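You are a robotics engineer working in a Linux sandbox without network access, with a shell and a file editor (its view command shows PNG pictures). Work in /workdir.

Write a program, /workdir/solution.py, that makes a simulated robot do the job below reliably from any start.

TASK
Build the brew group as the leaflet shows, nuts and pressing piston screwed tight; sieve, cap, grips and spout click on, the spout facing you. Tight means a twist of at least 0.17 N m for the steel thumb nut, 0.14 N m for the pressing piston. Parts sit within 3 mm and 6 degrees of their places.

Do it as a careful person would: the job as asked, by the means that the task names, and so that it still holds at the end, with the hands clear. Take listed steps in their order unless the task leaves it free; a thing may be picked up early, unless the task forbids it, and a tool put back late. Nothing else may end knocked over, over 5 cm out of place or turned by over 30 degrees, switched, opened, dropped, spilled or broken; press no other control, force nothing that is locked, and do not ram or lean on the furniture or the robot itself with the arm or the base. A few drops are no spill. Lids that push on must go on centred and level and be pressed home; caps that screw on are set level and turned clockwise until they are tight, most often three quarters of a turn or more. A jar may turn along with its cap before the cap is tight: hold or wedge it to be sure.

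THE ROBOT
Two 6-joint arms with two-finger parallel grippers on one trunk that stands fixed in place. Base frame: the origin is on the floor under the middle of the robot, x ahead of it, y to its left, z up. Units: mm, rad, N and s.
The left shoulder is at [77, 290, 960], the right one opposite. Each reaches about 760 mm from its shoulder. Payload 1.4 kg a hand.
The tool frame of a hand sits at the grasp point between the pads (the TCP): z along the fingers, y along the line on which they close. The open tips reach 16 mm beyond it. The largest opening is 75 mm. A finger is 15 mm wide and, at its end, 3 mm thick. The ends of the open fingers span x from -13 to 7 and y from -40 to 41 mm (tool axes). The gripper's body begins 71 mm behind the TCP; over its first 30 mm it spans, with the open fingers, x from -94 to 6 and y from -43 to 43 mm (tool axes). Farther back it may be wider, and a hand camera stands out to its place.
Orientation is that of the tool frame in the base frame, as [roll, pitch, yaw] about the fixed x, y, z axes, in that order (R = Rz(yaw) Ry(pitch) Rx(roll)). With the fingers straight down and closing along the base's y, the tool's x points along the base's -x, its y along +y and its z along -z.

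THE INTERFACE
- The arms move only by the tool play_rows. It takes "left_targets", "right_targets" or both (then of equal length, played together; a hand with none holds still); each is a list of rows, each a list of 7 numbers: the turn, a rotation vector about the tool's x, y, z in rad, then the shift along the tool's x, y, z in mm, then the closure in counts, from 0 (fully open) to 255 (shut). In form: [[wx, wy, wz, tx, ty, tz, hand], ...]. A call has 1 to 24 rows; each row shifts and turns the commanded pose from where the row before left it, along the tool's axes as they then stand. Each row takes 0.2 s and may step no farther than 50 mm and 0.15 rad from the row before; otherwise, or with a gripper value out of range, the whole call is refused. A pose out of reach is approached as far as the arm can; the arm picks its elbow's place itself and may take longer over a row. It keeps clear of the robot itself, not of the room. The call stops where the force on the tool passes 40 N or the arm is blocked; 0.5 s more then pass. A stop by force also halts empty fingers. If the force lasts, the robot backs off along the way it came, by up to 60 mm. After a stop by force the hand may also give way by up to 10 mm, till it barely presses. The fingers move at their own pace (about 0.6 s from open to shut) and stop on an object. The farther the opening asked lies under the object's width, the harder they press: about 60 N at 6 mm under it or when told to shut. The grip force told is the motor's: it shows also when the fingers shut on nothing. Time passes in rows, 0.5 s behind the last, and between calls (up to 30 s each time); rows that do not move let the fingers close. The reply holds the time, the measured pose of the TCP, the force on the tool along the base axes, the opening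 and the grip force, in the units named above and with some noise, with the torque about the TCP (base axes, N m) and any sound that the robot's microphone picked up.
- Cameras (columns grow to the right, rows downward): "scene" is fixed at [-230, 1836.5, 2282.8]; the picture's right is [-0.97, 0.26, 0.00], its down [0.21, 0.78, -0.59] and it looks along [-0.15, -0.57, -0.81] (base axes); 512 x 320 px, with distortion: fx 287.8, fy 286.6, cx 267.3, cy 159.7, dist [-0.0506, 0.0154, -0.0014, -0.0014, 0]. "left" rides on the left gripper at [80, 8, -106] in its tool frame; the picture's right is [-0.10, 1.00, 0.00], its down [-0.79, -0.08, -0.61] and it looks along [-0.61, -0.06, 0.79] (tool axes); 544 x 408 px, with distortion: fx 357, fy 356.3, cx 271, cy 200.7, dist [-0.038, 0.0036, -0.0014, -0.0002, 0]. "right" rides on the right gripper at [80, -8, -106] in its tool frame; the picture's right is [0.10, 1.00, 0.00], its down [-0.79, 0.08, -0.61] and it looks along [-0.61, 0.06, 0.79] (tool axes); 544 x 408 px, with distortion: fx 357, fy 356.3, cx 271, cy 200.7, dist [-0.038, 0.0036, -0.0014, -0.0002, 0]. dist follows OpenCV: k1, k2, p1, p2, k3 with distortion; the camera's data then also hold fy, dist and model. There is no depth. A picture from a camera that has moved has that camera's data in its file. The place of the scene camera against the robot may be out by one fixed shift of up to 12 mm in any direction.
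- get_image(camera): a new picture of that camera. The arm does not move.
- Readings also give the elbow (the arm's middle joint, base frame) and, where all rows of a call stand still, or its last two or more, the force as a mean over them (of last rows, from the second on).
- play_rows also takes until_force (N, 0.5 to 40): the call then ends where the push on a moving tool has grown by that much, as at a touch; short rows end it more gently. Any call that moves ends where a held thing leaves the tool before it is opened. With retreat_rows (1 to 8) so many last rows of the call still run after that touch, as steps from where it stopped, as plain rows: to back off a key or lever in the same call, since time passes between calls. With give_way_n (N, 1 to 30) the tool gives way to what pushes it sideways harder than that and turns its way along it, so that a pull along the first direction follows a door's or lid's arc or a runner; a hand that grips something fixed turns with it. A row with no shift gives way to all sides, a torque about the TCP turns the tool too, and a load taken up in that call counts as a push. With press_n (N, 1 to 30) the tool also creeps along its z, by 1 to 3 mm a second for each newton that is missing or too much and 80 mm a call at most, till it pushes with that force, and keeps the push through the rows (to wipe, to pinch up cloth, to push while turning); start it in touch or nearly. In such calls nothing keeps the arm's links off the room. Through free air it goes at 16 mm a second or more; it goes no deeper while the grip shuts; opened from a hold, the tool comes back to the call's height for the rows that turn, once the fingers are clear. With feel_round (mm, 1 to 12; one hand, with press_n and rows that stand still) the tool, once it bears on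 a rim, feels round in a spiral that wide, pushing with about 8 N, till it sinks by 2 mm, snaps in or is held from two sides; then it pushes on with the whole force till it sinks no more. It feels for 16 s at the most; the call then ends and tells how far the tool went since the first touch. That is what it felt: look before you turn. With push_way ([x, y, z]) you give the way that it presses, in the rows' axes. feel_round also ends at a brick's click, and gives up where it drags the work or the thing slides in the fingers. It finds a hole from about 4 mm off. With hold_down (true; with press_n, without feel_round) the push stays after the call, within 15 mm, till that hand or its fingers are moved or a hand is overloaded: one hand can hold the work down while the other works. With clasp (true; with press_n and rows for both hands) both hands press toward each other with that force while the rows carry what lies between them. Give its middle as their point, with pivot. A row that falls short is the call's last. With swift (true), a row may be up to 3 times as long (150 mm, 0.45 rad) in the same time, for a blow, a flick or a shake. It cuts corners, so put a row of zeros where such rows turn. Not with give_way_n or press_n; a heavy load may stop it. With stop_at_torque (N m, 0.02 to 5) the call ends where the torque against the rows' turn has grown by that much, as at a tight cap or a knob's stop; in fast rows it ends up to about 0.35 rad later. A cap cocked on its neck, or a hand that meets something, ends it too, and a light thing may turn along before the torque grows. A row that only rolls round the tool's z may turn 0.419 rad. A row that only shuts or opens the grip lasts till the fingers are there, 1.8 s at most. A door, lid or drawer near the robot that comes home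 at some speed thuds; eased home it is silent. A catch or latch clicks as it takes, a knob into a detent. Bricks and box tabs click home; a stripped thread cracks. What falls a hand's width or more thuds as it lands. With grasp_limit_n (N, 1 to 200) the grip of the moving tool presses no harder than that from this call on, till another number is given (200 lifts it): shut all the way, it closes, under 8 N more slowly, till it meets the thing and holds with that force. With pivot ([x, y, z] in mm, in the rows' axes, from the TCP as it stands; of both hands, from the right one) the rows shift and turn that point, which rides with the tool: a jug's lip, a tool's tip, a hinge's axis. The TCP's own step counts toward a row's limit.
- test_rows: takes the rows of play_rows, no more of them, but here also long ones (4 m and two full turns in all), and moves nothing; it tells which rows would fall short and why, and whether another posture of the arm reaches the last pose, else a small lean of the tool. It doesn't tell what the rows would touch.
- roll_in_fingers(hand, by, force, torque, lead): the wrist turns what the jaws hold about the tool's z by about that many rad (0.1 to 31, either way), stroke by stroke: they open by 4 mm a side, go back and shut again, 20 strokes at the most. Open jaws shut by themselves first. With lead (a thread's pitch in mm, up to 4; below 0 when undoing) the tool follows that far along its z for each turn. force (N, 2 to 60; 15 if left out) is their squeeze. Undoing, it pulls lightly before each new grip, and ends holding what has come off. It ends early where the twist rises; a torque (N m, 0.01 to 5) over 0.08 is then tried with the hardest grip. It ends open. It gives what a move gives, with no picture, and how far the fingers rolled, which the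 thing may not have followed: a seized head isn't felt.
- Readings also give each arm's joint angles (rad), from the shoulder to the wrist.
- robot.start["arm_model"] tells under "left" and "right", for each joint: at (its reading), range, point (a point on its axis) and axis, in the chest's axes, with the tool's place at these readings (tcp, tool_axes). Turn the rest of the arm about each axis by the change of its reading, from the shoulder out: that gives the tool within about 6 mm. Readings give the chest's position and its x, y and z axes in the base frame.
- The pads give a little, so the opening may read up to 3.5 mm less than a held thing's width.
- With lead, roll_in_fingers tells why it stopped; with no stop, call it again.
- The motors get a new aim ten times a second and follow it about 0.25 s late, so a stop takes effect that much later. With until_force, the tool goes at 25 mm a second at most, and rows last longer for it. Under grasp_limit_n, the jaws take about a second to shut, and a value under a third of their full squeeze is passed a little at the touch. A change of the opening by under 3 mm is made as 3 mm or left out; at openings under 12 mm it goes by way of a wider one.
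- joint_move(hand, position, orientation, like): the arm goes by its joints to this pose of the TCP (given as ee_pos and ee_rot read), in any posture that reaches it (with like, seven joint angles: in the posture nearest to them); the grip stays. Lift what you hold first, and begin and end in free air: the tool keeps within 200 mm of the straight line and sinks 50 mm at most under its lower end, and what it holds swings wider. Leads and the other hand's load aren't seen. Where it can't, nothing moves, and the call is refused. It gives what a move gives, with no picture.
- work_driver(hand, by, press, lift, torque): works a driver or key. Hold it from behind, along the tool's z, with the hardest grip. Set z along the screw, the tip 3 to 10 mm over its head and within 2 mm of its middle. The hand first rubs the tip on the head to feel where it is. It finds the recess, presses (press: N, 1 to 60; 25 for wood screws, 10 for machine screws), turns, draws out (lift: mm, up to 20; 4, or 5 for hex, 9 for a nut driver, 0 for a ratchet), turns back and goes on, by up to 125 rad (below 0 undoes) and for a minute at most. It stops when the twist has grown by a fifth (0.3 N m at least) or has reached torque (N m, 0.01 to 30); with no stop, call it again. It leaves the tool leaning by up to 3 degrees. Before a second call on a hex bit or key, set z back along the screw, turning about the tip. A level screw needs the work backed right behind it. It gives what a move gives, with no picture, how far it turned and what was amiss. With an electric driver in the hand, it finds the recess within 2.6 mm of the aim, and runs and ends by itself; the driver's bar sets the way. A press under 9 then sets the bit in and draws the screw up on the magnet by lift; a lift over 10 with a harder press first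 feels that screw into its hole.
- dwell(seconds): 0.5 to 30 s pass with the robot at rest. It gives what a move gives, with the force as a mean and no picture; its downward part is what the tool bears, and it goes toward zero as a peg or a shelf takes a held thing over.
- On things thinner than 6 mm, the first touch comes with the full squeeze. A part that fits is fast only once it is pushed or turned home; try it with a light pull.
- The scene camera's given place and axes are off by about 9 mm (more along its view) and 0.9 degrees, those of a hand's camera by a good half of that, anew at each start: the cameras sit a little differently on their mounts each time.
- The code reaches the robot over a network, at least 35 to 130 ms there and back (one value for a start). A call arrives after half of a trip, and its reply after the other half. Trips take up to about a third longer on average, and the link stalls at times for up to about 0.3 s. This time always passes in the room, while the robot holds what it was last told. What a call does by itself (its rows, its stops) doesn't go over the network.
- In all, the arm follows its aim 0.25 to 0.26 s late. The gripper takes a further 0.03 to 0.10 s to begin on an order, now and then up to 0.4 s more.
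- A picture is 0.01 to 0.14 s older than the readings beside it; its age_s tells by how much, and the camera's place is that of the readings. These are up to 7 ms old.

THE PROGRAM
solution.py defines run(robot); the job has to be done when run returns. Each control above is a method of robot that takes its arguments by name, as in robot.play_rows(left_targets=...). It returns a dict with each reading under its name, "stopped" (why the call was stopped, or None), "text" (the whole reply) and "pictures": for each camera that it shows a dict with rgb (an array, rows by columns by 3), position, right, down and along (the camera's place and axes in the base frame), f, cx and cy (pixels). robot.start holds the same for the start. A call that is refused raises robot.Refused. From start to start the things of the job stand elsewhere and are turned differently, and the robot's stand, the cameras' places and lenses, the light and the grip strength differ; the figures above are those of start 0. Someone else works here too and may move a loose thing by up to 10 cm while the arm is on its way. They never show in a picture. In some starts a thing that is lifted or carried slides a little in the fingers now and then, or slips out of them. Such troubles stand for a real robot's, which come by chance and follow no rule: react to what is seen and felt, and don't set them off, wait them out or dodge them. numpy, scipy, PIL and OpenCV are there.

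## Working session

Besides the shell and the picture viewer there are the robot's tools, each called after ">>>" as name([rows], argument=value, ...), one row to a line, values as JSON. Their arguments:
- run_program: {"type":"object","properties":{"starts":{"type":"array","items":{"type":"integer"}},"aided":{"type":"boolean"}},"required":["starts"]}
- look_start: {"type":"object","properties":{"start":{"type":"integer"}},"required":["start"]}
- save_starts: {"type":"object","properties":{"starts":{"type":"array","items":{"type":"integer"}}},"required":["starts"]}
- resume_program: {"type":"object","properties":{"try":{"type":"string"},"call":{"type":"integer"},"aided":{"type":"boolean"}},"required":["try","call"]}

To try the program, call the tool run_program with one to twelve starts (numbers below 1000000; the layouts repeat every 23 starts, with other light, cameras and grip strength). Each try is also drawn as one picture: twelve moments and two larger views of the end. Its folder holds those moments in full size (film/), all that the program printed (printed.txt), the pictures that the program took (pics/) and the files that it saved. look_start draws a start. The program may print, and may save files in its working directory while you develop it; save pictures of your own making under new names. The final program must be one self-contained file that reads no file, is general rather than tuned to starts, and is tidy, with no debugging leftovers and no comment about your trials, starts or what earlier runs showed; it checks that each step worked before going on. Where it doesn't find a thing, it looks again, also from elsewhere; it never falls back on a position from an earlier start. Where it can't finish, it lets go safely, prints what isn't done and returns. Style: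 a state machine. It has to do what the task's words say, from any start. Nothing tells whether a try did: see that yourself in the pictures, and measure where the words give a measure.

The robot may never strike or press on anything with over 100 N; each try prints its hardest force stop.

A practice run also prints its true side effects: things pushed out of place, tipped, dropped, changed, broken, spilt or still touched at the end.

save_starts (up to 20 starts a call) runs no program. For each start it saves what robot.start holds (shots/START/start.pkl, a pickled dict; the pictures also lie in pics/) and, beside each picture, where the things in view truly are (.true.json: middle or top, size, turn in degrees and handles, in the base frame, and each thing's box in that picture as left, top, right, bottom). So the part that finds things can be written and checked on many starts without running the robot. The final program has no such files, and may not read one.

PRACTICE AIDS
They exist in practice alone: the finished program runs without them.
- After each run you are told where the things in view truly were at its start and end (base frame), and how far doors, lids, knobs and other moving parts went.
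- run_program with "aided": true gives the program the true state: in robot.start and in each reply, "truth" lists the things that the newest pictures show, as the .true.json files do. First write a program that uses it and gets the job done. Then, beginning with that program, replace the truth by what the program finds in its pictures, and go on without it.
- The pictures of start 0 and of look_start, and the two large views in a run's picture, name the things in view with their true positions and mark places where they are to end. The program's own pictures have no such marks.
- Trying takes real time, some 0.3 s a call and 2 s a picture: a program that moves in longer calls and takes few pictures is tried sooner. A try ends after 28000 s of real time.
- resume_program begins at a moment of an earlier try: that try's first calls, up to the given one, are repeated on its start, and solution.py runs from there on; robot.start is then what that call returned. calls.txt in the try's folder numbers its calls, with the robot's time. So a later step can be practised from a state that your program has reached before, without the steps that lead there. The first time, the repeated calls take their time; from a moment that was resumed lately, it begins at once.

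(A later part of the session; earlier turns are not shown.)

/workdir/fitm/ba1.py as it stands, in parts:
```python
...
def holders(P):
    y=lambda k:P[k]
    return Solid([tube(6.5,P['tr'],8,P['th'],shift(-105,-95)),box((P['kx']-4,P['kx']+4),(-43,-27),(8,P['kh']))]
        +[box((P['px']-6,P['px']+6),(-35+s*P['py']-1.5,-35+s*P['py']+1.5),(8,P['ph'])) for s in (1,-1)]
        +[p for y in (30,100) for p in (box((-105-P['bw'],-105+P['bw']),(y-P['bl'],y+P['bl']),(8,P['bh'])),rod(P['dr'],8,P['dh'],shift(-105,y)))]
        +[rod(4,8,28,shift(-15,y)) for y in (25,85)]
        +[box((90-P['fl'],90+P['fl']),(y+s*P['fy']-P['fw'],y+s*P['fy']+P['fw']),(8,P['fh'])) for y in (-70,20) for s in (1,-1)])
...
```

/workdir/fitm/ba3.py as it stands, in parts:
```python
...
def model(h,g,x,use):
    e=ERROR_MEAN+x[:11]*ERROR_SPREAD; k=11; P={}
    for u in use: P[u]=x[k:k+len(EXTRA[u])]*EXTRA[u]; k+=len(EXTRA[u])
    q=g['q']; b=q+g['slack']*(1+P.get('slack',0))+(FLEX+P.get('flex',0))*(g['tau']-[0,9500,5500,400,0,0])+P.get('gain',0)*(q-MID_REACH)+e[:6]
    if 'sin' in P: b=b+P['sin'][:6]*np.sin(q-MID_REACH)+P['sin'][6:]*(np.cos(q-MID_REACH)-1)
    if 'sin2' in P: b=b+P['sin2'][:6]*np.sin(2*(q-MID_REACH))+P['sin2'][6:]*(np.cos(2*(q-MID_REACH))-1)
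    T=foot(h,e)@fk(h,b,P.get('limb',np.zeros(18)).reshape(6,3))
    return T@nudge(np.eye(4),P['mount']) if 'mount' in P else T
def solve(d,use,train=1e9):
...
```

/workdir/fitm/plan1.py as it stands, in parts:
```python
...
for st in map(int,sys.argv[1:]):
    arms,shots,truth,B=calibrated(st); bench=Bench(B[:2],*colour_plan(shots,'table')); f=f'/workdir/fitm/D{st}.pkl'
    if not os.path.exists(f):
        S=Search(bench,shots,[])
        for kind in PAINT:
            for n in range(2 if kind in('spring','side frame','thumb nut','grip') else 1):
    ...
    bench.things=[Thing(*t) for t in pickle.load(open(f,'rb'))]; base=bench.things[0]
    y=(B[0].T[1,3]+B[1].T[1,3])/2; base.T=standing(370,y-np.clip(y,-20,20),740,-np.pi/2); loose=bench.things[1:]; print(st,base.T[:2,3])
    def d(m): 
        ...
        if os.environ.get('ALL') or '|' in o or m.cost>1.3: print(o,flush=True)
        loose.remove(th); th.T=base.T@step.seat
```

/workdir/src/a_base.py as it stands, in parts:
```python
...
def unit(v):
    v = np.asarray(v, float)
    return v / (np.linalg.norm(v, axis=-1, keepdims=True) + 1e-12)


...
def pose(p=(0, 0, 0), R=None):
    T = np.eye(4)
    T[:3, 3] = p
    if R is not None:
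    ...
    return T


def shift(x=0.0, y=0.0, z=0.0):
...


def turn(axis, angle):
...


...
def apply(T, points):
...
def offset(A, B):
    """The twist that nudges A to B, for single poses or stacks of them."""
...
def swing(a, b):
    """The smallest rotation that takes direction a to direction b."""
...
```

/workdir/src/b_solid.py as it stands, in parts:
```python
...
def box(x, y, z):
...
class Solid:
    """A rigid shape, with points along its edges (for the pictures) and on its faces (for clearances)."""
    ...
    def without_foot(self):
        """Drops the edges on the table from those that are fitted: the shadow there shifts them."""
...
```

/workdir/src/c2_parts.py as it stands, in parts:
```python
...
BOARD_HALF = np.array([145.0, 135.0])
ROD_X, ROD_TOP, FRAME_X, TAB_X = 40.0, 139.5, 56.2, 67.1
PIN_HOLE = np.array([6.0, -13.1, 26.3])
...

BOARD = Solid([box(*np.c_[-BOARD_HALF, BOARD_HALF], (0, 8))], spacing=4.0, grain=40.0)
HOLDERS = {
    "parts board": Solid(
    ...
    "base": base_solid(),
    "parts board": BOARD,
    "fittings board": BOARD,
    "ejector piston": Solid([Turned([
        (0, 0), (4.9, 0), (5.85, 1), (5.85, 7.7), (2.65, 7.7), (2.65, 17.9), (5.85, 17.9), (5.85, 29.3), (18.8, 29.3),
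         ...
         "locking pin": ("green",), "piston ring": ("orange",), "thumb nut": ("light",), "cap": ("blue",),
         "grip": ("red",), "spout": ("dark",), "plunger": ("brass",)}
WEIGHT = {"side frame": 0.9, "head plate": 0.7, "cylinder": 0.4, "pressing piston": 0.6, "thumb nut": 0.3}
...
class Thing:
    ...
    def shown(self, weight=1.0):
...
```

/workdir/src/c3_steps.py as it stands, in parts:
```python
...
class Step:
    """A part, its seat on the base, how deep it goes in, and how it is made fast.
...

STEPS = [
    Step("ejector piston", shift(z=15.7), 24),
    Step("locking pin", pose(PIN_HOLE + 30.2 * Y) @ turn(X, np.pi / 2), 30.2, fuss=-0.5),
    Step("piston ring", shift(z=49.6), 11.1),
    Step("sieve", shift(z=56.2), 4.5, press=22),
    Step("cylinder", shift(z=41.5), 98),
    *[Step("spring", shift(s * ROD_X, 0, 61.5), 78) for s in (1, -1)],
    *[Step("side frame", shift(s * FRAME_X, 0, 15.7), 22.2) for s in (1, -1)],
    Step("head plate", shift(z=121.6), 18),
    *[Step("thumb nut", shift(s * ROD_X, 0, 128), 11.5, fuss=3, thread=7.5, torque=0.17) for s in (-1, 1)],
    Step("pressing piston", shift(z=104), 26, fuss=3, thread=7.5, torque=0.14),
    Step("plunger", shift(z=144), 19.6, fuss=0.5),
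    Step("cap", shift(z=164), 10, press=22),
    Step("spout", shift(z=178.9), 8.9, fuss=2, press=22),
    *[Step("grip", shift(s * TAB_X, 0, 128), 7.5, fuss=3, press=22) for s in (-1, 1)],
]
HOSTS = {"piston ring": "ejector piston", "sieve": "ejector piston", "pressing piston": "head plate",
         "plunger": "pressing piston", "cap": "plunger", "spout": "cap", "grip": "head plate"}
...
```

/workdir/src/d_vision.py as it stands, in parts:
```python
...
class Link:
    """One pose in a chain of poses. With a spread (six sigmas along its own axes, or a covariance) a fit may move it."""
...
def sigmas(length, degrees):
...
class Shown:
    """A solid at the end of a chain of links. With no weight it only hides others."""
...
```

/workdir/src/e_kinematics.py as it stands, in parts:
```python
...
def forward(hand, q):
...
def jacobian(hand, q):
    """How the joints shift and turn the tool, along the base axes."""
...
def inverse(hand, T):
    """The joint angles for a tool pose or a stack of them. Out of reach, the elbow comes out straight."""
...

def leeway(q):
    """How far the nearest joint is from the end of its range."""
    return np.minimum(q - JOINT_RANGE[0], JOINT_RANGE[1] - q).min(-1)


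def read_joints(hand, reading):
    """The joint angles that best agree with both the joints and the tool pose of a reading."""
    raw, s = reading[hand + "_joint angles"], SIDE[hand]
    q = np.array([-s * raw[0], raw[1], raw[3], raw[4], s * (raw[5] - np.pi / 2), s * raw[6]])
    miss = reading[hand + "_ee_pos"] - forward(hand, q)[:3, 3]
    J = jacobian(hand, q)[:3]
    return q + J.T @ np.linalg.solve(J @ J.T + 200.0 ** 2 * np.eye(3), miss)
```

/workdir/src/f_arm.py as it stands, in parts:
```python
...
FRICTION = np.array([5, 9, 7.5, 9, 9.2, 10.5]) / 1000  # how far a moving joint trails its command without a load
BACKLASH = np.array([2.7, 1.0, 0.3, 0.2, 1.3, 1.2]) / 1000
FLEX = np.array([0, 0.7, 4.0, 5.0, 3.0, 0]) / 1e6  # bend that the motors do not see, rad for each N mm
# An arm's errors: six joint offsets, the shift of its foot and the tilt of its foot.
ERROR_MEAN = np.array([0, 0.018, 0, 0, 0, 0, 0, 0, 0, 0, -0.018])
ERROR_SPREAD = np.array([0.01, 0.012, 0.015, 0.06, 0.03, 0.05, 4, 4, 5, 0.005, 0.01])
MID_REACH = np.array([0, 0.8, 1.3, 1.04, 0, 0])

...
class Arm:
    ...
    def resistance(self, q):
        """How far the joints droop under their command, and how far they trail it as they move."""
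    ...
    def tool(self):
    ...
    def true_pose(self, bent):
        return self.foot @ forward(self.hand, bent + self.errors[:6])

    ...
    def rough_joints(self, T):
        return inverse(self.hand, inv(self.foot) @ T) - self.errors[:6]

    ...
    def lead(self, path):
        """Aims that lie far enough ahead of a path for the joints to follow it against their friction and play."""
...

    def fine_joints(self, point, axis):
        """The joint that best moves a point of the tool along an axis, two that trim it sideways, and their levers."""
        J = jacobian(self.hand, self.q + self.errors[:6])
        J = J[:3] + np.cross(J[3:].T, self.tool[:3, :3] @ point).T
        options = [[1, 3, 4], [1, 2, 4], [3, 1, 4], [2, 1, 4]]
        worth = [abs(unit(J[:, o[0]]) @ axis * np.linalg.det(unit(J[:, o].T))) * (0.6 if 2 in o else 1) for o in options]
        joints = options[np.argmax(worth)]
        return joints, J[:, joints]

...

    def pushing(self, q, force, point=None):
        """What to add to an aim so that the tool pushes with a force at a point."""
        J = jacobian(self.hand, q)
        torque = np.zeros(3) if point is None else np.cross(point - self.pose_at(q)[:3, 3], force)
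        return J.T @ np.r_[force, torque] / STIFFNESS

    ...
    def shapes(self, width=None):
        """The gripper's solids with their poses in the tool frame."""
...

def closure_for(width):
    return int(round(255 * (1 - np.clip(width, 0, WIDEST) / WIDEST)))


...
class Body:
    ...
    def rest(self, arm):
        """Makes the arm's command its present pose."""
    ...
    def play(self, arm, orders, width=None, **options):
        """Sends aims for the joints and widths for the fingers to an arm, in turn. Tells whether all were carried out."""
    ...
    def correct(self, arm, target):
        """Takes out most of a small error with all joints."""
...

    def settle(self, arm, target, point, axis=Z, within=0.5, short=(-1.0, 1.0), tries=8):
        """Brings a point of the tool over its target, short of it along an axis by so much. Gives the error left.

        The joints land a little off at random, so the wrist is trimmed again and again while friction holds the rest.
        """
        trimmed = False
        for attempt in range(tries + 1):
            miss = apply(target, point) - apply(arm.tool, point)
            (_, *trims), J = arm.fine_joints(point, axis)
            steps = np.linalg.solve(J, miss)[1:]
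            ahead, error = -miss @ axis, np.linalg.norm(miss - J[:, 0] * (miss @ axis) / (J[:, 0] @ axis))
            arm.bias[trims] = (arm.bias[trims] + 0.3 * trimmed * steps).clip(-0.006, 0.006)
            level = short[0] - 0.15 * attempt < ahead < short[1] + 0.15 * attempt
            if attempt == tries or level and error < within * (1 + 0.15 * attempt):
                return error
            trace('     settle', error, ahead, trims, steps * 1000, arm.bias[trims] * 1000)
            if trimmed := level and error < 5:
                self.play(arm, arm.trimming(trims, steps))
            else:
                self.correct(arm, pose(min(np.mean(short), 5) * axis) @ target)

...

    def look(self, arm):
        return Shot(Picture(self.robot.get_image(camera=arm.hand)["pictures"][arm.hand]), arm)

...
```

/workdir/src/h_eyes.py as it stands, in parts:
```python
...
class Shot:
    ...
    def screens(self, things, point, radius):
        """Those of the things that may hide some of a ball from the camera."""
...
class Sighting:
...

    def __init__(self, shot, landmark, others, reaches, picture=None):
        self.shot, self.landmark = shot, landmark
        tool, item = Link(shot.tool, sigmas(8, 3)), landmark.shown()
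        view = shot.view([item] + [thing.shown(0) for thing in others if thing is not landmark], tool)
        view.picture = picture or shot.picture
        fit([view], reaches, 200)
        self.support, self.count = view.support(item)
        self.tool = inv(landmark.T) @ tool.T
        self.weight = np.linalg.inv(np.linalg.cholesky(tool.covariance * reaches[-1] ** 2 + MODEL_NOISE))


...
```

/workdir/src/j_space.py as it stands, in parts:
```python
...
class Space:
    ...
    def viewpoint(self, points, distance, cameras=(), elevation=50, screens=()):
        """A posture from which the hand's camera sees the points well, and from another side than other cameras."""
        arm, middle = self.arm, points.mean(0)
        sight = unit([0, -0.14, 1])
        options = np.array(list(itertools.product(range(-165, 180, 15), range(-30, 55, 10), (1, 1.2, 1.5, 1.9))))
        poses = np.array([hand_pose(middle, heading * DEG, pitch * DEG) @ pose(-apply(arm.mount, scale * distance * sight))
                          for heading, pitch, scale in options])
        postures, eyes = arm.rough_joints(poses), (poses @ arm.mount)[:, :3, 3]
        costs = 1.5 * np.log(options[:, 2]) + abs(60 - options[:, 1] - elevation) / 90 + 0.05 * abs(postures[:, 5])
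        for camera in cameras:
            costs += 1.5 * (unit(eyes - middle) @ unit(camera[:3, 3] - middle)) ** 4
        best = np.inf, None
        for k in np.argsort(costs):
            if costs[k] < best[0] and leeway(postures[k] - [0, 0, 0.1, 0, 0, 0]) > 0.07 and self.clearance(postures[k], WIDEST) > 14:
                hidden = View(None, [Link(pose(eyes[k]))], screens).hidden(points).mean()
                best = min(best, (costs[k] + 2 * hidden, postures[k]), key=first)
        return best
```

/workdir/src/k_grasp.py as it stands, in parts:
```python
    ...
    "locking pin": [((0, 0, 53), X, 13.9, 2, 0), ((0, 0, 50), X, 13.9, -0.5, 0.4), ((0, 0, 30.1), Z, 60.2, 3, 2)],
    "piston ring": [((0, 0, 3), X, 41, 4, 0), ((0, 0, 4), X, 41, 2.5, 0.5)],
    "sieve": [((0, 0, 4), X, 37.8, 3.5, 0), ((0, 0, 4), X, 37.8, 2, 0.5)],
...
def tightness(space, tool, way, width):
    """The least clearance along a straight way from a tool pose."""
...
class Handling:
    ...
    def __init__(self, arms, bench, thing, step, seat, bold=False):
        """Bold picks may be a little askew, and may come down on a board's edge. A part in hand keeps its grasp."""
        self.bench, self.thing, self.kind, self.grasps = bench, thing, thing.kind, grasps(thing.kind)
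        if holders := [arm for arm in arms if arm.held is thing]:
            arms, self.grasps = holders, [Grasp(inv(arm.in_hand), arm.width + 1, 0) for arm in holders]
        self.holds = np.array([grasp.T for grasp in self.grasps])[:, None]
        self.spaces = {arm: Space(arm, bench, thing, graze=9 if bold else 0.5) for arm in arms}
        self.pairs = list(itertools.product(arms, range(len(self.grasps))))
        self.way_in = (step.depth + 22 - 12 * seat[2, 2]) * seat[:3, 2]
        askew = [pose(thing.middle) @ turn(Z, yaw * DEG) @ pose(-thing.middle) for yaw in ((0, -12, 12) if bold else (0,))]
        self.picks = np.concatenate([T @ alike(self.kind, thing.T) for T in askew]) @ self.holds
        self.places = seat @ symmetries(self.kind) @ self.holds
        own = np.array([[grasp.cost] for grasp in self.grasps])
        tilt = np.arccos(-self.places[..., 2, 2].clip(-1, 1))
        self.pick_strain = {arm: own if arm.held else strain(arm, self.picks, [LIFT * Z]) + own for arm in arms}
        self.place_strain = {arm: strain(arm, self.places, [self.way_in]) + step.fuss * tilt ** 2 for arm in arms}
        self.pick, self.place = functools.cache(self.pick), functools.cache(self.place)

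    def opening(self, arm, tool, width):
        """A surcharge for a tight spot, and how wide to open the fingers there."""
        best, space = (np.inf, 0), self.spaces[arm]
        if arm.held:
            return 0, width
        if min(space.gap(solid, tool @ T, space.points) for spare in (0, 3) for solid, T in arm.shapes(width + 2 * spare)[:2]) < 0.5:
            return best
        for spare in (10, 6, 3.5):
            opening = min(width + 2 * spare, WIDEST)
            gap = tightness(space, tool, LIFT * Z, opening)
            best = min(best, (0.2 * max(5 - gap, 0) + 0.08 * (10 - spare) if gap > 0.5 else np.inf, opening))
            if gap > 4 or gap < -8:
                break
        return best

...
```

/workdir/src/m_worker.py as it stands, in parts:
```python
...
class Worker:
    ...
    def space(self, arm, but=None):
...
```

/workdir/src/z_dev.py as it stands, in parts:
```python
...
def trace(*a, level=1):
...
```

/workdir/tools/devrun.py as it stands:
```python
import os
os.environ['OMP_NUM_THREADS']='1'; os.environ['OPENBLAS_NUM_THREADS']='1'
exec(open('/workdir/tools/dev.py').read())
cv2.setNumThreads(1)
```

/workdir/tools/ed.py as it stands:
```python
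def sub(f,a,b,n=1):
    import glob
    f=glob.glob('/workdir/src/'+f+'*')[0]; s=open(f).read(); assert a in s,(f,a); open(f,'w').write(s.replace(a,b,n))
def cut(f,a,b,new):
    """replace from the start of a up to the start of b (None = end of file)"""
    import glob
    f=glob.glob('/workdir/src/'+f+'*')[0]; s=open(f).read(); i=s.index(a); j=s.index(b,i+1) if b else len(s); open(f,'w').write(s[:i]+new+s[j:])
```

```bash
cd /workdir; python3 - <<'E'
exec(open('tools/ed.py').read())
sub('f_','[2.7, 1.0, 0.3, 0.2, 1.3, 1.2]','[3.1, 1.5, 0.2, 0.35, 1.6, 0.8]')
sub('f_','[0, 0.7, 4.0, 5.0, 3.0, 0]','[0, 0.3, 0.7, 11.0, 15.0, 0]')
sub('f_','ERROR_MEAN = np.array([0, 0.018, 0, 0, 0, 0, 0, 0, 0, 0, -0.018])','ERROR_MEAN = np.array([0, 0.022, 0, 0, 0, 0, 0, 0, 1.2, 0, -0.017])')
sub('f_','MID_REACH = np','HAND_SET = shift(z=-0.7) @ turn(Y, -0.0042)  # how the hand truly sits on the wrist\nMID_REACH = np')
sub('f_','return self.foot @ forward(self.hand, bent + self.errors[:6])','return self.foot @ forward(self.hand, bent + self.errors[:6]) @ HAND_SET')
sub('f_','inverse(self.hand, inv(self.foot) @ T) -','inverse(self.hand, inv(self.foot) @ T @ inv(HAND_SET)) -')
E
sed -i "s/    T=foot(h,e)@fk(h,b,P.get('limb',np.zeros(18)).reshape(6,3))/&@HAND_SET/" fitm/ba3.py
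cat > fitm/ba4.py <<'E'
__name__='x'; exec(open('/workdir/fitm/ba3.py').read())
names=sorted(glob.glob('fitm/ba_*.pkl'))
for nm,d in zip(names,D):
  for train in (43,70,1e9):
    r,t,m=solve(d,[],train); E=[]
    for (h,g),(tw,M) in zip(d['G'].items(),t):
        for k in range(len(tw)):
            R=M[k,:3,:3]; e=R@tw[k,:3]; sg=np.sqrt(np.diag(R@g['cov'][k][:3,:3]@R.T))*1.5
            if (M[k,2,3]<850) and sg.max()<1: E.append(e)
    E=np.array(E).reshape(-1,3); print(nm[8:-4] if train==43 else '',len(E),np.sqrt((E**2).mean(0)).round(1),end=' | ')
  print()
E
python3 fitm/ba4.py 2>/dev/null
```

```text
017_start1 0 [nan nan nan] |  0 [nan nan nan] |  0 [nan nan nan] | 
017_start10 0 [nan nan nan] |  0 [nan nan nan] |  0 [nan nan nan] | 
017_start17 1 [0.7 0.1 0.1] |  1 [0.7 0.1 0.1] |  1 [0.2 0.1 0.6] | 
018_start10 0 [nan nan nan] |  0 [nan nan nan] |  0 [nan nan nan] | 
018_start16 4 [2.6 1.4 0.9] |  4 [1.8 1.1 1. ] |  4 [0.9 0.6 0.9] | 
018_start17 10 [0.6 1.  1.4] |  10 [0.5 0.9 0.8] |  10 [0.5 0.7 0.6] | 
021_start1 3 [3.7 1.  2.2] |  3 [1.6 0.6 1.8] |  3 [1.3 0.6 2. ] | 
021_start12 2 [3.1 0.8 2.9] |  2 [1.2 1.2 2.2] |  2 [1.6 0.5 1.4] | 
021_start16 10 [1.2 2.1 1. ] |  10 [1.5 0.8 0.7] |  10 [0.3 0.6 0.7] | 
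023_start10 0 [nan nan nan] |  0 [nan nan nan] |  0 [nan nan nan] | 
023_start16 5 [1.9 2.2 0.6] |  5 [1.8 1.2 0.4] |  5 [0.4 0.8 0.5] | 
```

```bash
cd /workdir; for r in 021_start1 021_start12 021_start16 022_start12 023_start16 023_start10; do echo $r; grep -E "peck|== fit|stir|slid" runs/$r/out.txt | cut -c1-110 | sed 's/cpu.*//' | awk '{printf "%s; ", $0; if (NR%2==0) print ""}'; echo; done | sed 's/  */ /g' | cut -c1-230
```

```text
021_start1
 257 == fit head plate ; 264 peck 0.12 [0.0, 0.0] [0.4, -0.9, -7.3, -0.9, -1.0, 0.2]; 
 265 slid [-0.1, 0.6, 1.9, 0.1, 0.1, -0.0]; 288 == fit thumb nut ; 
 297 peck 0.72 [0.0, 0.0] [1.4, -0.2, -3.7, 0.7, -0.1, 0.3]; 
021_start12
 147 == fit cylinder ; 156 peck 0.57 [0.0, 0.0] [-1.4, -0.1, -3.3, -0.9, 1.1, -0.3]; 
 157 slid [0.7, 0.3, 1.6, 0.1, -0.0, -0.1]; 171 == fit spring ; 
 180 peck 0.57 [-0.0, 0.0] [-0.1, 1.2, -3.5, 0.8, -0.1, -0.0]; 181 slid [-1.5, -4.5, -0.2, -0.6, 0.3, -0.0]; 
 195 == fit spring ; 206 peck 1.7 [0.0, 0.0] [1.0, -1.8, -0.1, -0.3, -1.0, -0.1]; 
 207 peck 1.7 [0.28, 0.13] [1.8, -0.8, -0.1, -0.1, -1.1, -0.0]; 208 peck 1.7 [0.36, 0.68] [2.1, 0.7, -0.2, 0.2, -1.1, -0.1]; 
 209 peck 1.7 [-0.37, 0.57] [1.4, 0.1, -0.1, 0.1, -0.9, -0.0]; 210 peck 1.7 [0.16, 0.81] [1.1, 1.0, -0.1, 0.3, -0.9, -0.2]; 
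 211 peck 1.7 [-1.2, -0.7] [-0.9, 0.3, -7.6, 0.9, -0.3, -0.1]; 212 slid [-0.5, -0.4, 2.3, 0.1, 0.0, 0.2]; 
 228 == fit side frame ; 239 peck 1.5 [0.0, 0.0] [-0.85, 1.0, 0.68, 0.41, 0.68, -0.08]; 
 240 peck 1.5 [-0.22, -0.35] [-2.2, 0.8, 0.7, 0.3, 0.8, -0.0]; 241 peck 1.5 [0.39, -0.24] [-1.4, 0.9, 0.5, 0.3, 0.7, -0.0]; 
 242 peck 1.5 [-0.35, 0.32] [-0.7, 1.3, 0.5, 0.3, 0.6, -0.0]; 243 peck 1.5 [1.1, -0.8] [0.54, -0.38, 0.18, 0.01, 0.36, -0.15]; 
 244 peck 1.5 [0.35, -0.28] [-1.2, 0.1, 0.8, 0.3, 0.7, -0.1]; 245 peck 1.5 [-1.2, 1.8] [-3.2, 1.5, 0.9, 0.5, 1.1, 0.0]; 
 254 peck 0.55 [-0.0, 0.0] [0.21, 0.03, -0.45, 0.33, 0.38, -0.24]; 255 peck 0.55 [-0.13, 0.06] [-1.7, -0.2, 0.9, 0.4, 0.6, -0.2]; 
 256 peck 0.55 [0.54, -0.16] [-1.3, 0.4, 0.9, 0.4, 0.6, -0.2]; 257 peck 0.55 [-0.46, 0.11] [-2.0, 0.6, 1.0, 0.4, 0.6, -0.1]; 
 258 peck 0.55 [0.54, 0.71] [-1.1, 1.5, -0.2, 0.4, 0.5, -0.1]; 259 peck 0.55 [-1.2, 1.1] [-1.0, 1.4, -0.2, 0.4, 0.5, -0.1]; 
 260 peck 0.55 [-0.3, 1.8] [-0.2, 1.1, -0.2, 0.4, 0.4, -0.1]; 262 == fit side frame ; 
 272 peck 0.98 [0.0, 0.0] [-1.1, 0.7, -4.2, -0.5, 0.4, -0.2]; 273 slid [0.5, -0.2, 1.1, -0.0, -0.0, -0.1]; 
 287 == fit side frame ; 297 peck 0.37 [0.0, 0.0] [0.4, -0.1, -1.5, 0.1, -0.6, -0.1]; 
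 298 peck 0.37 [0.33, 0.19] [0.2, 0.4, -1.9, 0.2, -0.6, -0.2]; 299 peck 0.37 [0.53, -0.74] [-0.08, -0.93, -0.81, -0.1, -0.53, -0.11]; 
 300 peck 0.37 [-0.04, -0.33] [-0.08, -0.94, -0.75, -0.19, -0.61, -0.15]; 301 peck 0.37 [0.74, 0.54] [-0.0, -0.4, -1.0, -0.1, -0.6, -0.2]; 
 302 peck 0.37 [0.8, 1.0] [1.6, 1.1, 1.2, 0.2, -0.9, -0.2]; 303 peck 0.37 [0.09, 0.48] [2.0, 0.5, 1.4, 0.0, -1.0, -0.2]; 
 311 peck 0.59 [0.0, 0.0] [-0.1, -0.4, -3.4, 0.2, -0.4, 0.0]; 312 slid [-1.0, -1.1, 0.2, -0.2, 0.2, 0.1]; 

021_start16
 80 == fit ejector piston ; 91 peck 1.7 [0.0, 0.0] [-1.4, -0.5, 0.3, -0.6, 0.2, 0.2]; 
 92 peck 1.7 [1.1, -0.0] [0.0, 1.7, -4.2, 0.1, -0.2, 0.3]; 93 slid [-0.23, 0.97, -0.44, 0.07, -0.15, -0.18]; 
 112 == fit locking pin ; 225 == fit piston ring ; 

022_start12
 345 == fit head plate ; 357 peck 0.72 [0.0, 0.0] [-0.6, 0.1, -0.5, -1.9, 1.2, -0.8]; 
 358 stir [0.2, 0.5, -0.9, -2.1, 0.5, -0.6]; 363 peck 0.52 [-0.06, -0.13] [-1.5, 1.1, -1.2, -2.1, 0.3, -0.6]; 
 364 stir [-1.8, 1.6, -0.8, -2.2, 0.2, -0.6]; 376 peck 0.11 [-0.2, 0.59] [-0.2, 0.5, -1.4, -2.1, 0.2, -0.6]; 
 377 stir [-0.4, 0.9, -0.9, -2.2, 0.0, -0.6]; 382 peck 0.17 [-0.2, -1.0] [-0.4, -1.1, -1.2, -2.3, 0.4, -0.5]; 
 383 stir [-0.4, -0.9, -0.7, -2.5, 0.2, -0.6]; 394 peck 0.57 [0.0, -0.0] [-0.5, -0.9, -2.3, -2.3, -0.2, -0.8]; 
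 395 stir [-0.9, -0.4, -1.8, -2.5, -0.4, -0.8]; 407 peck 1.4 [-0.44, 0.36] [-0.3, -0.7, -2.0, -3.1, -0.7, -0.8]; 
 408 stir [-0.7, 0.2, -1.4, -3.2, -0.8, -0.9]; 413 peck 0.64 [-0.53, -0.5] [1.3, -0.2, -8.8, -2.8, -0.9, -1.0]; 
 414 slid [-0.2, 1.3, -0.9, -0.3, 0.1, -0.2]; 432 == fit thumb nut ; 
 447 peck 0.99 [0.0, -0.0] [0.2, -0.4, -5.0, 1.3, -1.7, -0.1]; 
023_start16
 78 == fit ejector piston ; 96 peck 0.66 [-0.0, -0.0] [-0.96, 0.78, 0.29, -0.27, 0.45, 0.12]; 
 97 stir [-0.63, 0.49, 0.74, -0.26, 0.47, 0.12]; 103 peck 0.07 [-0.11, -0.25] [-1.4, 1.5, 0.2, 0.4, 0.5, 0.1]; 
 104 stir [0.9, 0.5, 2.4, 0.1, 0.2, 0.1]; 113 peck 0.82 [0.05, -0.27] [1.2, 0.7, -4.4, 0.3, 0.3, 0.2]; 
 114 slid [0.17, 0.24, -0.61, -0.03, -0.07, 0.01]; 130 == fit locking pin ; 
 146 peck 7.8 [0.0, 0.0] [-16.7, -10.9, -6.7, -2.7, -0.1, 4.4]; 158 peck 10.0 [-0.18, 0.23] [-18.2, -10.8, -5.2, -2.6, 0.2, 4.3]; 
 170 peck 11.2 [-0.72, -0.32] [-18.7, -10.8, -4.6, -2.5, 0.1, 4.4]; 182 peck 8.1 [-0.08, 0.6] [-7.8, -4.4, -0.6, -1.1, -0.1, 2.2]; 
 183 stir [-11.0, -11.6, -9.0, -2.8, -0.8, 3.3]; 200 peck 8.1 [0.0, 0.0] [-8.4, -5.0, -1.0, -1.0, -0.2, 2.4]; 
 201 stir [-10.4, -11.9, -9.9, -2.6, -0.9, 3.5]; 213 peck 5.7 [-0.03, 0.09] [-12.5, -7.7, -4.7, -1.9, -0.3, 3.6]; 
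 225 peck 8.7 [-0.16, 0.53] [-8.7, -4.3, -0.9, -1.2, -0.2, 2.4]; 226 stir [-11.0, -12.6, -11.3, -2.8, -1.0, 3.5]; 
 238 peck 4.2 [-0.2, -1.1] [-4.9, 0.8, -1.7, -1.2, -0.5, 1.3]; 239 stir [-4.6, 1.0, -1.7, -1.1, -0.5, 1.3]; 
 311 == fit piston ring ; 368 == fit piston ring ; 

023_start10
 102 == fit ejector piston ; 112 peck 0.42 [0.0, -0.0] [0.6, 0.2, 0.0, 1.5, -0.3, -0.1]; 
 113 stir [0.0, 3.1, -12.6, 2.3, 0.2, -0.1]; 114 slid [-0.17, -0.19, 0.91, 0.48, -0.41, -0.69]; 
 133 == fit locking pin ; 145 peck 0.51 [0.0, 0.0] [-0.8, -1.3, -1.4, -1.7, -0.6, 0.5]; 
 146 stir [0.5, -1.2, -2.4, -1.8, -0.8, 0.7]; 152 peck 0.25 [-0.43, 0.64] [-3.2, -0.9, -1.5, -1.6, -0.2, 1.6]; 
 153 stir [-3.2, -0.8, -1.6, -1.7, -0.2, 1.6]; 157 peck 0.53 [0.39, -0.48] [-0.8, -2.0, -2.2, -1.8, -0.6, 1.3]; 
 158 stir [-1.7, -2.0, -1.6, -1.8, -0.4, 1.3]; 167 peck 0.47 [-0.2, 0.08] [-2.4, -1.0, -2.1, -1.8, -0.3, 1.7]; 
 168 stir [-3.1, -1.0, -1.8, -1.9, -0.3, 1.8]; 185 peck 1.4 [0.0, 0.0] [0.3, 1.2, -0.1, -1.5, -0.6, 0.3]; 
 186 stir [1.7, 1.5, -0.9, -1.5, -0.8, 0.4]; 198 peck 1.0 [0.29, -0.11] [-0.3, -0.5, -1.7, -1.5, -0.5, 1.1]; 
 199 stir [-0.7, -0.4, -1.5, -1.5, -0.4, 1.3]; 204 peck 0.32 [-0.16, 0.06] [-1.5, -0.6, -1.2, -1.5, -0.4, 1.3]; 
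 205 stir [-1.5, -0.6, -1.2, -1.6, -0.3, 1.4]; 217 peck 1.6 [-0.09, 0.25] [-3.4, -1.7, -1.4, -1.6, -0.3, 2.1]; 
 218 stir [-3.9, -1.7, -1.1, -1.7, -0.3, 2.1]; 
```

```bash
cd /workdir; python3 - <<'E'
exec(open('tools/ed.py').read())
# parts and steps
cut('c2','BOARD = Solid','HOLDERS = {','''PLANK = Solid([box(*np.c_[-BOARD_HALF, BOARD_HALF], (0, 8))], spacing=4.0, grain=40.0)
''')
sub('c2','''    "parts board": BOARD,
    "fittings board": BOARD,
''','''    **{kind: Solid(PLANK.pieces + holders.pieces, spacing=3.0, grain=40.0).without_foot() for kind, holders in HOLDERS.items()},
''')
sub('c2','"plunger": ("brass",)}','"plunger": ("brass",), "parts board": ("wood",), "fittings board": ("wood",)}')
sub('c2','40.0, 139.5,','40.0, 139.2,')
cut('c3','STEPS = [','HOSTS =','''STEPS = [
    Step("ejector piston", shift(z=15), 24.3),
    Step("locking pin", pose(PIN_HOLE + 30.2 * Y) @ turn(X, np.pi / 2), 29.5),
    Step("piston ring", shift(z=48.9), 11.1),
    Step("sieve", shift(z=55.5), 4.5, press=22),
    Step("cylinder", shift(z=41), 98),
    *[Step("spring", shift(s * ROD_X, 0, 61), 78) for s in (1, -1)],
    *[Step("side frame", shift(s * FRAME_X, 0, 14.9), 22.2) for s in (1, -1)],
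    Step("head plate", shift(z=120.8), 18.2),
    *[Step("thumb nut", shift(s * ROD_X, 0, 127.2), 11.8, fuss=3, thread=7.5, torque=0.17) for s in (-1, 1)],
    Step("pressing piston", shift(z=103.2), 26, fuss=3, thread=20, torque=0.14),
    Step("plunger", shift(z=143.2), 19.6, fuss=0.5),
    Step("cap", shift(z=163.2), 10, press=22),
    Step("spout", shift(z=178.1), 8.9, fuss=2, press=22),
    *[Step("grip", shift(s * TAB_X, 0, 127.2), 7.5, fuss=3, press=22) for s in (-1, 1)],
]
''')
sub('k_','((0, 0, 3), X, 41, 4, 0), ((0, 0, 4), X, 41, 2.5, 0.5)','((0, 0, 3), X, 39, 4, 0), ((0, 0, 4), X, 39, 2.5, 0.5)')
sub('k_','''        if min(space.gap(solid, tool @ T, space.points) for spare in (0, 3) for solid, T in arm.shapes(width + 2 * spare)[:2]) < 0.5:
            return best
        for spare in (10, 6, 3.5):
            opening = min(width + 2 * spare, WIDEST)
            gap = tightness(space, tool, LIFT * Z, opening)
            best = min(best, (0.2 * max(5 - gap, 0) + 0.08 * (10 - spare) if gap > 0.5 else np.inf, opening))
''','''        shut = min(space.gap(solid, tool @ T, space.points) for spare in (0, 3) for solid, T in arm.shapes(width + 2 * spare)[:2])
        for spare in (10, 6, 3.5) if shut > 0.5 else ():
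            opening = min(width + 2 * spare, WIDEST)
            gap = tightness(space, tool, LIFT * Z, opening)
            cost = 0.2 * max(5 - gap, 0) + 0.1 * max(5 - shut, 0) + 0.08 * (10 - spare)
            best = min(best, (cost if gap > 0.5 else np.inf, opening))
''')
sub('k_','''        self.pick, self.place = functools''','''        for costs in self.place_strain.values() if step.thread else ():  # room for the first quarter turn
            costs += sum(np.roll(costs - costs.min(1, keepdims=True, initial=99), k, 1).clip(0, 0.6) for k in (2, 4, 6))
        self.pick, self.place = functools''')
# kinematics
cut('e_','def leeway','def read_joints','''def leeway(q, elbow=0.58):
    """How far the nearest joint is from the end of its range. An elbow that is nearly straight is unsteady."""
    return np.minimum(np.minimum(q - JOINT_RANGE[0], JOINT_RANGE[1] - q).min(-1), q[..., 2] - elbow)


''')
sub('j_','leeway(postures[k] - [0, 0, 0.1, 0, 0, 0]) > 0.07','leeway(postures[k]) > 0.07')
# arm
cut('f_','    def fine_joints','    def pushing','''    def driving(self, joints, steps):
        """Aims that take some joints through steps from where they are, while friction holds the others."""
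        aims = np.tile(self.at_ease, (len(steps), 1))
        aims[:, joints] = np.array(self.lead(self.q + self.slack + steps))[:, joints]
        return aims

    def trimming(self, steps):
        """Aims that bring the joints a small step further, always from the same side."""
        swings = np.outer([2.2, 2.2, -0.8, -0.8], self.resistance(self.q)[1])
        return self.at_ease + steps + self.slack - BACKLASH + self.bias + swings

''')
sub('f_','def closure_for','''class Levers:
    """How three joints steer a point of the tool: some drive it along an axis, the others trim it sideways."""

    def __init__(self, arm, point, axis):
        J = jacobian(arm.hand, arm.q + arm.errors[:6])
        self.J = J = J[:3] + np.cross(J[3:].T, arm.tool[:3, :3] @ point).T

        def worth(joints):
            return abs(unit(J[:, joints[0]]) @ axis * np.linalg.det(unit(J[:, joints].T))) * (0.6 if 2 in joints else 1)

        drive, *trims = max([1, 3, 4], [1, 2, 4], [3, 1, 4], [2, 1, 4], key=worth)
        self.drives, self.trims = ([drive], trims) if axis[2] > 0.5 else ([3, 4], [1])
        self.rate = self.steps(axis, self.drives)
        self.rate /= axis @ J @ self.rate

    def steps(self, way, joints=None):
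        """The turns of the joints that best move the point along a way."""
        steps, joints = np.zeros(6), joints or self.drives + self.trims
        steps[joints] = np.linalg.pinv(self.J[:, joints]) @ way
        return steps

    def aside(self, way):
        """How far the driving joints alone would miss the end of a way."""
        return np.linalg.norm(way - self.J @ self.steps(way, self.drives))


def closure_for''')
cut('f_','    def settle','    def look','''    def settle(self, arm, target, point, axis=Z, within=0.5, short=(-1.0, 1.0), tries=8, span=15.0):
        """Brings a point of the tool over its target, short of it along an axis by so much. Gives the error left.

        The joints land a little off at random, so a few are trimmed again and again while friction holds the rest.
        A wrong roll counts as much as it shifts what lies a span away from the point.
        """
        trims = []
        for attempt in range(tries + 1):
            levers, miss = Levers(arm, point, axis), apply(target, point) - apply(arm.tool, point)
            roll = -offset(arm.tool, target)[5]
            rolling = roll * np.eye(6)[5] * (span * abs(roll) > 0.6 * within)
            steps = rolling + levers.steps(miss - levers.J @ rolling)
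            arm.bias[trims] = (arm.bias[trims] + 0.3 * steps[trims]).clip(-0.006, 0.006)
            ahead, error, hover = -miss @ axis, np.hypot(levers.aside(miss), span * roll), min(np.mean(short), 5.5)
            level, true = short[0] - 0.15 * attempt < ahead < short[1] + 0.15 * attempt, error < within * (1 + 0.15 * attempt)
            trace('     settle', error, ahead, levers.drives, steps * 1000)
            if attempt == tries or level and true:
                return error
            if error > 5 and ahead > -2:
                trims = []
                self.correct(arm, pose(max(hover, 2) * levers.J @ levers.rate) @ target)
                continue
            heights = np.interp(range(6), (1, 4), (5.5, hover))
            aims = arm.driving([] if level else levers.drives, steps + np.outer(heights, levers.rate))
            trims = [] if true else levers.trims + [5] * bool(rolling[5])
            aims[2:, trims] = arm.trimming(steps)[:, trims]
            self.play(arm, aims[2 * level:])

    def advance(self, arm, target, point, axis, depth):
        """Drives a point of the tool through its target, so deep against an axis, while friction holds the trimmed joints."""
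        levers, miss = Levers(arm, point, axis), apply(target, point) - apply(arm.tool, point)
        steps = levers.steps(miss) + np.outer(np.interp(range(6), (0, 4), (min(-miss @ axis - 1, 3), -depth)), levers.rate)
        eased = arm.at_ease + steps[-1] * np.isin(range(6), levers.drives)
        self.play(arm, [*arm.driving(levers.drives, steps), eased])

    def push(self, arm, point, axis, force, stir=0.0):
        """Pushes with a point of the tool against an axis, ever harder up to a force, while a sideways force goes round."""
        levers = Levers(arm, point, axis)
        rates = levers.steps(-axis) * np.linalg.norm(levers.J, axis=0)
        lag = np.sign(rates) * (abs(rates) > 0.25) * arm.resistance(arm.q)[1]
        efforts = np.r_[np.linspace(0.2, 0.4, 10 if stir else 1), 0.45, 0.6, 0.8, np.ones(7 if stir else 3), 0.7, 0.4, 0.15, 0]
        angles = np.arange(len(efforts)) * 0.9
        stirs = stir * np.interp(angles, (0, 9, 17, 20), (0.5, 1, 1.2, 0))
        forces = np.c_[stirs * np.cos(angles), stirs * np.sin(angles), -force * efforts] @ swing(Z, axis).T
        self.play(arm, [arm.at_ease + lag + arm.pushing(arm.q, force, apply(arm.tool, point)) for force in forces])

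''')
# eyes
sub('h_','''        tool, item = Link(shot.tool, sigmas(8, 3)), landmark.shown()
        view = shot.view([item] + [thing.shown(0) for thing in others if thing is not landmark], tool)
''','''        tool, item = Link(shot.tool, spread), Shown(PLANK if picture else landmark.solid, [Link(landmark.T)])
        others = [thing for thing in others if thing is not landmark]
        view = shot.view([item] + shot.screens(others, landmark.middle, landmark.solid.radius), tool)
''')
sub('h_','def __init__(self, shot, landmark, others, reaches, picture=None):','def __init__(self, shot, landmark, others, spread, reaches, picture=None):')
sub('h_','fit([view], reaches, 200)','fit([view], reaches, 200 if picture else 300)')
E
sed -n '/^class Solid/,$p' src/b_solid.py | head -60; grep "== choose" runs/023_start*/out.txt | head -8
```

```text
class Solid:
    """A rigid shape, with points along its edges (for the pictures) and on its faces (for clearances)."""

    def __init__(self, pieces, marks=(), spacing=1.2, grain=3.0):
        self.pieces = pieces
        rows = np.concatenate([piece.creases(spacing) for piece in pieces])
        angles = 2 * np.pi * spread(16, 1)[:, None, None]
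        around = rows[:, 0] + 0.1 * (np.cos(angles) * rows[:, 2] + np.sin(angles) * np.cross(rows[:, 1], rows[:, 2]))
        filled = self.holds(around).sum(0)
        self.creases = np.concatenate([rows[(filled != 8) & (filled != 16)], *marks])
        self.flanks = [(piece, piece.along(spacing)) for piece in pieces if isinstance(piece, Turned)]
        self.flanks = [(piece, rows[rows[:, 2] > 0.1]) for piece, rows in self.flanks]
        faces = np.concatenate([piece.surface(grain) for piece in pieces])
        self.faces = faces[~self.holds(faces[:, 0] + 0.1 * faces[:, 1])]
        cloud = np.concatenate([self.creases[:, 0], self.faces[:, 0]])
        self.extremes = cloud[ConvexHull(cloud).vertices]
        self.cloud = cloud[np.unique((cloud / grain).round(), axis=0, return_index=True)[1]]
        self.middle, self.half = (cloud.min(0) + cloud.max(0)) / 2, np.ptp(cloud, axis=0) / 2
        self.radius = np.linalg.norm(cloud - self.middle, axis=1).max()

    def without_foot(self):
        """Drops the edges on the table from those that are fitted: the shadow there shifts them."""
        self.creases = self.creases[self.creases[:, 0, 2] > 0.5]
        return self

    def distance(self, points):
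        """How far each point lies outside, at the least; below zero inside."""
        return np.min([piece.distance(points) for piece in self.pieces], 0)

    def holds(self, points):
        return np.any([piece.holds(points) for piece in self.pieces], 0)

    def hides(self, points, eye):
        """Which of the points this solid hides from the eye, all in its own frame."""
        d = eye - points
        t = (((self.middle - points) * d).sum(1) / (d * d).sum(1)).clip(0, 1)
        near = np.linalg.norm(points + t[:, None] * d - self.middle, axis=1) < self.radius + 1
        if near.any():
            near[near] = np.any([piece.hides(points[near], eye) for piece in self.pieces], 0)
        return near

    def edges(self, eye):
        """Point, tangent, outward direction and 'is on the outline' for the edges that the eye sees."""
        p, t, n1, n2 = self.creases.transpose(1, 0, 2)
        f1, f2 = ((eye - p) * n1).sum(1) > 0, ((eye - p) * n2).sum(1) > 0
        front = f1 | f2
        found = [(p[front], t[front], unit(n1 + n2)[front], (f1 != f2)[front])]
        for piece, rows in self.flanks:
            p, t, n = piece.outline(rows, eye)
            found.append((p, t, n, np.ones(len(p), bool)))
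        p, t, n, rim = [np.concatenate(column) for column in zip(*found)]
        seen = ~self.hides(p + 0.15 * n, eye)
        return p[seen], t[seen], n[seen], rim[seen]


runs/023_start10/out.txt:  42 == choose ejector piston cpu 41 wall 167 pics 18 t 68
runs/023_start10/out.txt:  90 == choose ejector piston cpu 51 wall 394 pics 25 t 224
runs/023_start10/out.txt: 118 == choose locking pin cpu 55 wall 497 pics 32 t 278
runs/023_start16/out.txt:  42 == choose ejector piston cpu 38 wall 164 pics 18 t 69
runs/023_start16/out.txt:  66 == choose ejector piston cpu 42 wall 271 pics 23 t 148
runs/023_start16/out.txt: 118 == choose locking pin cpu 52 wall 468 pics 32 t 238
runs/023_start16/out.txt: 246 == choose piston ring cpu 57 wall 777 pics 39 t 402
runs/023_start16/out.txt: 304 == choose piston ring cpu 74 wall 1024 pics 47 t 566
```

```bash
cd /workdir; python3 - <<'E'
exec(open('tools/ed.py').read())
sub('m_','if scores[self.base] < 0.15 or scores[thing] < 0.15:','if scores.pop(thing) < 0.12 or max(scores.values()) < 0.2:')
E
sed -i "s/\*colour_plan(shots,'table'))/*colour_plan(shots,'table'),[])/; s/for kind in PAINT:/for kind in list(PAINT)[:-2]:/; s/np.clip(y,-20,20)/np.clip(y,-15,15)/" fitm/plan1.py fitm/det1.py
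sed -i "s/        loose.remove(th); th.T=base.T@step.seat/&\n        if step.torque: widest_sweep(arms,bench,th,th.T)/" fitm/plan1.py
(ALL=1 python3 fitm/plan1.py 0 > /tmp/a0; python3 fitm/plan1.py 1 2 3 4 > /tmp/a1) 2>&1 & python3 fitm/plan1.py 5 6 7 8 9 > /tmp/a2 2>&1; wait; cat /tmp/a0; cat /tmp/a1 /tmp/a2 | sed 's/   0   sweep/ sw/; s/ [0-9.]*s$//' | tr '\n' ';' | sed 's/;\([0-9] \[\)/\n\1/g'
```

```text
0 [370.    41.77]
  ejecto L1 1.5 l pick19 put20 w30+20 1.0s
  lockin L86 NONE 3.2s | 2.1 l pick2 put6 w14+20 [340.  -7. 747.] L90 9.7s
  piston L0 1.6 l pick20 put20 w39+20 2.4s
  sieve L1 1.2 l pick10 put10 w38+20 1.5s
  cylind L0 0.3 l pick10 put10 w52+20 0.2s
  spring L1 0.7 l pick10 put10 w13+20 0.6s
  spring L0 0.7 l pick10 put10 w13+20 0.9s
  side f L0 0.8 l pick10 put10 w52+20 0.4s
  side f L0 0.7 l pick0 put0 w52+20 0.1s
  head p L8 3.3 r pick23 put30 w58+17 1.0s | 3.7 r pick23 put40 w58+17 [544. 112. 744.] L10 2.5s
  thumb  L0 1.2 r pick20 put20 w25+20 0.1s
   0   sweep 9.4 left 10 0.0
  thumb  L0 0.5 r pick0 put0 w25+20 0.2s
   0   sweep 9.3 right 10 0.0
  pressi L0 0.4 r pick10 put10 w28+20 0.1s
   0   sweep 9.4 left 10 0.0
  plunge L89 NONE 1.7s | 4.0 r pick41 put40 w12+12 [ 440. -276.  749.] L10 9.3s
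  cap L0 1.3 r pick0 put0 w24+20 2.3s
  spout L0 2.3 r pick10 put10 w40+20 0.1s
  grip L21 NONE 1.0s | 2.0 l pick21 put0 w14+20 [432. 288. 748.] L0 2.3s
  grip L24 2.9 r pick14 put20 w30+20 0.4s | 1.4 r pick14 put10 w30+20 [ 444. -272.  749.] L10 1.4s
1 [370.    30.02];  ejecto L0 1.4 l pick20 put20 w30+20;  lockin L86 NONE 1.1s | 3.0 l pick22 put18 w14+20 [354.  29. 747.] L90;  piston L1 1.6 l pick19 put20 w39+20;  side f L1 1.4 l pick39 put40 w6+20;  head p L10 NONE 0.9s | NONE ; sw 9.5 left 10 0.0; sw 9.3 right 10 0.0; sw 9.4 left 10 0.0;  cap L0 NONE 2.2s | NONE ;  spout L0 1.3 r pick10 put10 w16+20;  grip L2 1.8 r pick22 put20 w30+20;  grip L20 NONE 0.9s | 1.7 r pick20 put0 w30+20 [ 476. -220.  748.] L0
2 [370.   74.8];  ejecto L7 1.5 l pick27 put20 w30+20;  lockin L90 2.0 l pick42 put48 w14+20;  piston L1 1.6 l pick19 put20 w39+20;  side f L0 1.3 l pick40 put40 w6+20;  head p L6 4.0 r pick34 put30 w58+7 0.1s | 4.4 r pick24 put30 w58+7 [560.  28. 744.] L10;  thumb  L0 1.5 r pick20 put20 w25+20; sw 9.4 left 10 0.0; sw 9.4 left 10 0.0; sw 9.4 left 10 0.0;  plunge L4 1.3 r pick24 put20 w12+20;  spout L0 NONE 0.0s | 1.9 r pick0 put0 w16+20 [ 492. -231.  748.] L0;  grip L0 3.1 r pick30 put30 w30+20 0.2s | 2.6 r pick0 put0 w30+20 [ 504. -272.  748.] L0;  grip L0 1.4 r pick10 put10 w30+20
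3 [370.    89.25];  ejecto L1 1.5 l pick21 put20 w30+20;  lockin L92 NONE 1.9s | 4.2 l pick37 put26 w14+20 [353.  63. 757.] L100;  piston L1 1.5 l pick19 put20 w39+20;  side f L0 1.3 l pick40 put40 w6+20;  head p L7 2.5 r pick27 put30 w58+18 0.2s | 3.3 l pick47 put40 w58+18 [560. 148. 753.] L10;  thumb  L0 2.3 r pick30 put30 w25+20; sw 9.4 left 10 0.0; sw 9.4 left 10 0.0; sw 9.4 left 10 0.0;  cap L0 1.8 r pick20 put20 w24+20;  spout L55 NONE 0.1s | NONE ;  grip L90 NONE 0.2s | 8.8 l pick10 put10 w30+7 [467. 287. 755.] L90;  grip L0 1.5 r pick10 put10 w30+20
4 [370.    79.47];  ejecto L2 1.5 l pick21 put20 w30+20;  lockin L90 2.2 l pick42 put48 w14+20;  piston L1 1.6 l pick19 put20 w39+20;  side f L0 1.3 l pick40 put40 w6+20;  thumb  L0 2.3 r pick20 put20 w25+20; sw 9.4 left 10 0.0; sw 9.4 left 10 0.0; sw 9.4 left 10 0.0;  cap L0 1.8 r pick10 put10 w24+20;  spout L0 2.1 r pick20 put20 w40+20;  grip L3 1.3 l pick13 put10 w30+20;  grip L0 1.3 r pick10 put10 w30+20
5 [370.   135.44];  ejecto L0 1.5 l pick20 put20 w30+20;  lockin L90 2.1 l pick42 put48 w14+20;  piston L0 1.5 l pick20 put20 w39+20; sw 9.5 left 10 0.0; sw 9.5 left 10 0.0;  pressi L0 1.8 r pick30 put30 w28+20; sw 9.5 left 10 0.0;  cap L132 NONE 0.0s | 4.0 r pick8 put40 w24+20 [ 431. -241.  762.] L100;  spout L1 2.6 r pick20 put20 w16+12 0.1s | 2.0 l pick31 put30 w40+20 [432. 309. 748.] L0;  grip L17 NONE 0.7s | 1.7 l pick13 put20 w14+20 [428. 316. 751.] L10
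6 [370.   136.73];  ejecto L3 1.5 l pick22 put20 w30+20;  lockin L87 NONE 1.9s | 3.6 l pick31 put24 w14+20 [406. -67. 755.] L90;  piston L1 1.6 l pick20 put20 w39+20;  side f L0 1.3 l pick40 put40 w6+20;  head p L0 2.5 r pick20 put20 w58+17 0.0s | 3.1 r pick30 put40 w58+17 [560. 100. 744.] L10;  thumb  L0 2.3 l pick30 put30 w25+20; sw 9.5 left 10 0.0; sw 9.4 left 10 0.0;  pressi L0 1.7 r pick30 put30 w28+20; sw 9.5 left 10 0.0;  plunge L0 NONE 0.5s | 1.1 l pick30 put30 w12+20 [452. 316. 748.] L0;  cap L0 2.5 r pick30 put30 w24+20;  spout L90 NONE 0.1s | 8.2 l pick7 put12 w40+12 [469. 315. 756.] L80;  grip L0 1.4 r pick10 put10 w30+20
7 [370.    84.43];  ejecto L0 1.4 l pick20 put20 w30+20;  lockin L90 NONE 1.0s | NONE ;  piston L1 1.6 l pick19 put20 w39+20;  side f L1 1.3 l pick39 put40 w6+20;  thumb  L0 1.6 r pick20 put20 w25+20; sw 9.4 left 10 0.0; sw 9.4 left 10 0.0; sw 9.4 left 10 0.0;  cap L0 1.4 r pick0 put0 w24+20;  spout L2 3.1 r pick29 put30 w40+7 0.1s | 3.5 r pick39 put40 w40+12 [510.  -6. 740.] L0;  grip L0 2.9 r pick30 put30 w30+20 0.3s | 2.3 r pick0 put0 w30+20 [496.   0. 740.] L0;  grip L4 NONE 0.9s | 1.6 r pick9 put0 w30+20 [ 428. -272.  749.] L10
8 [370.    35.76];  ejecto L1 1.5 l pick20 put20 w30+20;  lockin L90 NONE 0.0s | NONE ;  piston L1 1.6 l pick19 put20 w39+20;  cylind L0 1.6 l pick10 put10 w52+20;  side f L0 1.4 l pick40 put40 w6+20;  head p L10 NONE 0.1s | NONE ; sw 9.5 left 10 0.0; sw 9.3 right 10 0.0; sw 9.4 left 10 0.0;  spout L0 NONE 0.0s | 1.5 r pick0 put0 w16+20 [ 448. -332.  748.] L0;  grip L4 NONE 0.8s | 1.6 l pick4 put0 w14+20 [488. 280. 748.] L0;  grip L90 NONE 0.0s | 2.9 r pick20 put40 w30+20 [ 448. -316.  752.] L30
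9 [370.   0.];  lockin L86 NONE 4.0s | 2.9 l pick10 put6 w14+20 [330.  29. 747.] L90;  piston L0 1.6 l pick20 put20 w39+20; sw 9.4 left 10 0.0; sw 9.4 right 10 0.0; sw 9.3 left 10 0.0;  spout L90 NONE 0.1s | NONE ;  grip L21 NONE 0.7s | NONE ;  grip L0 1.4 r pick10 put10 w30+20;
```

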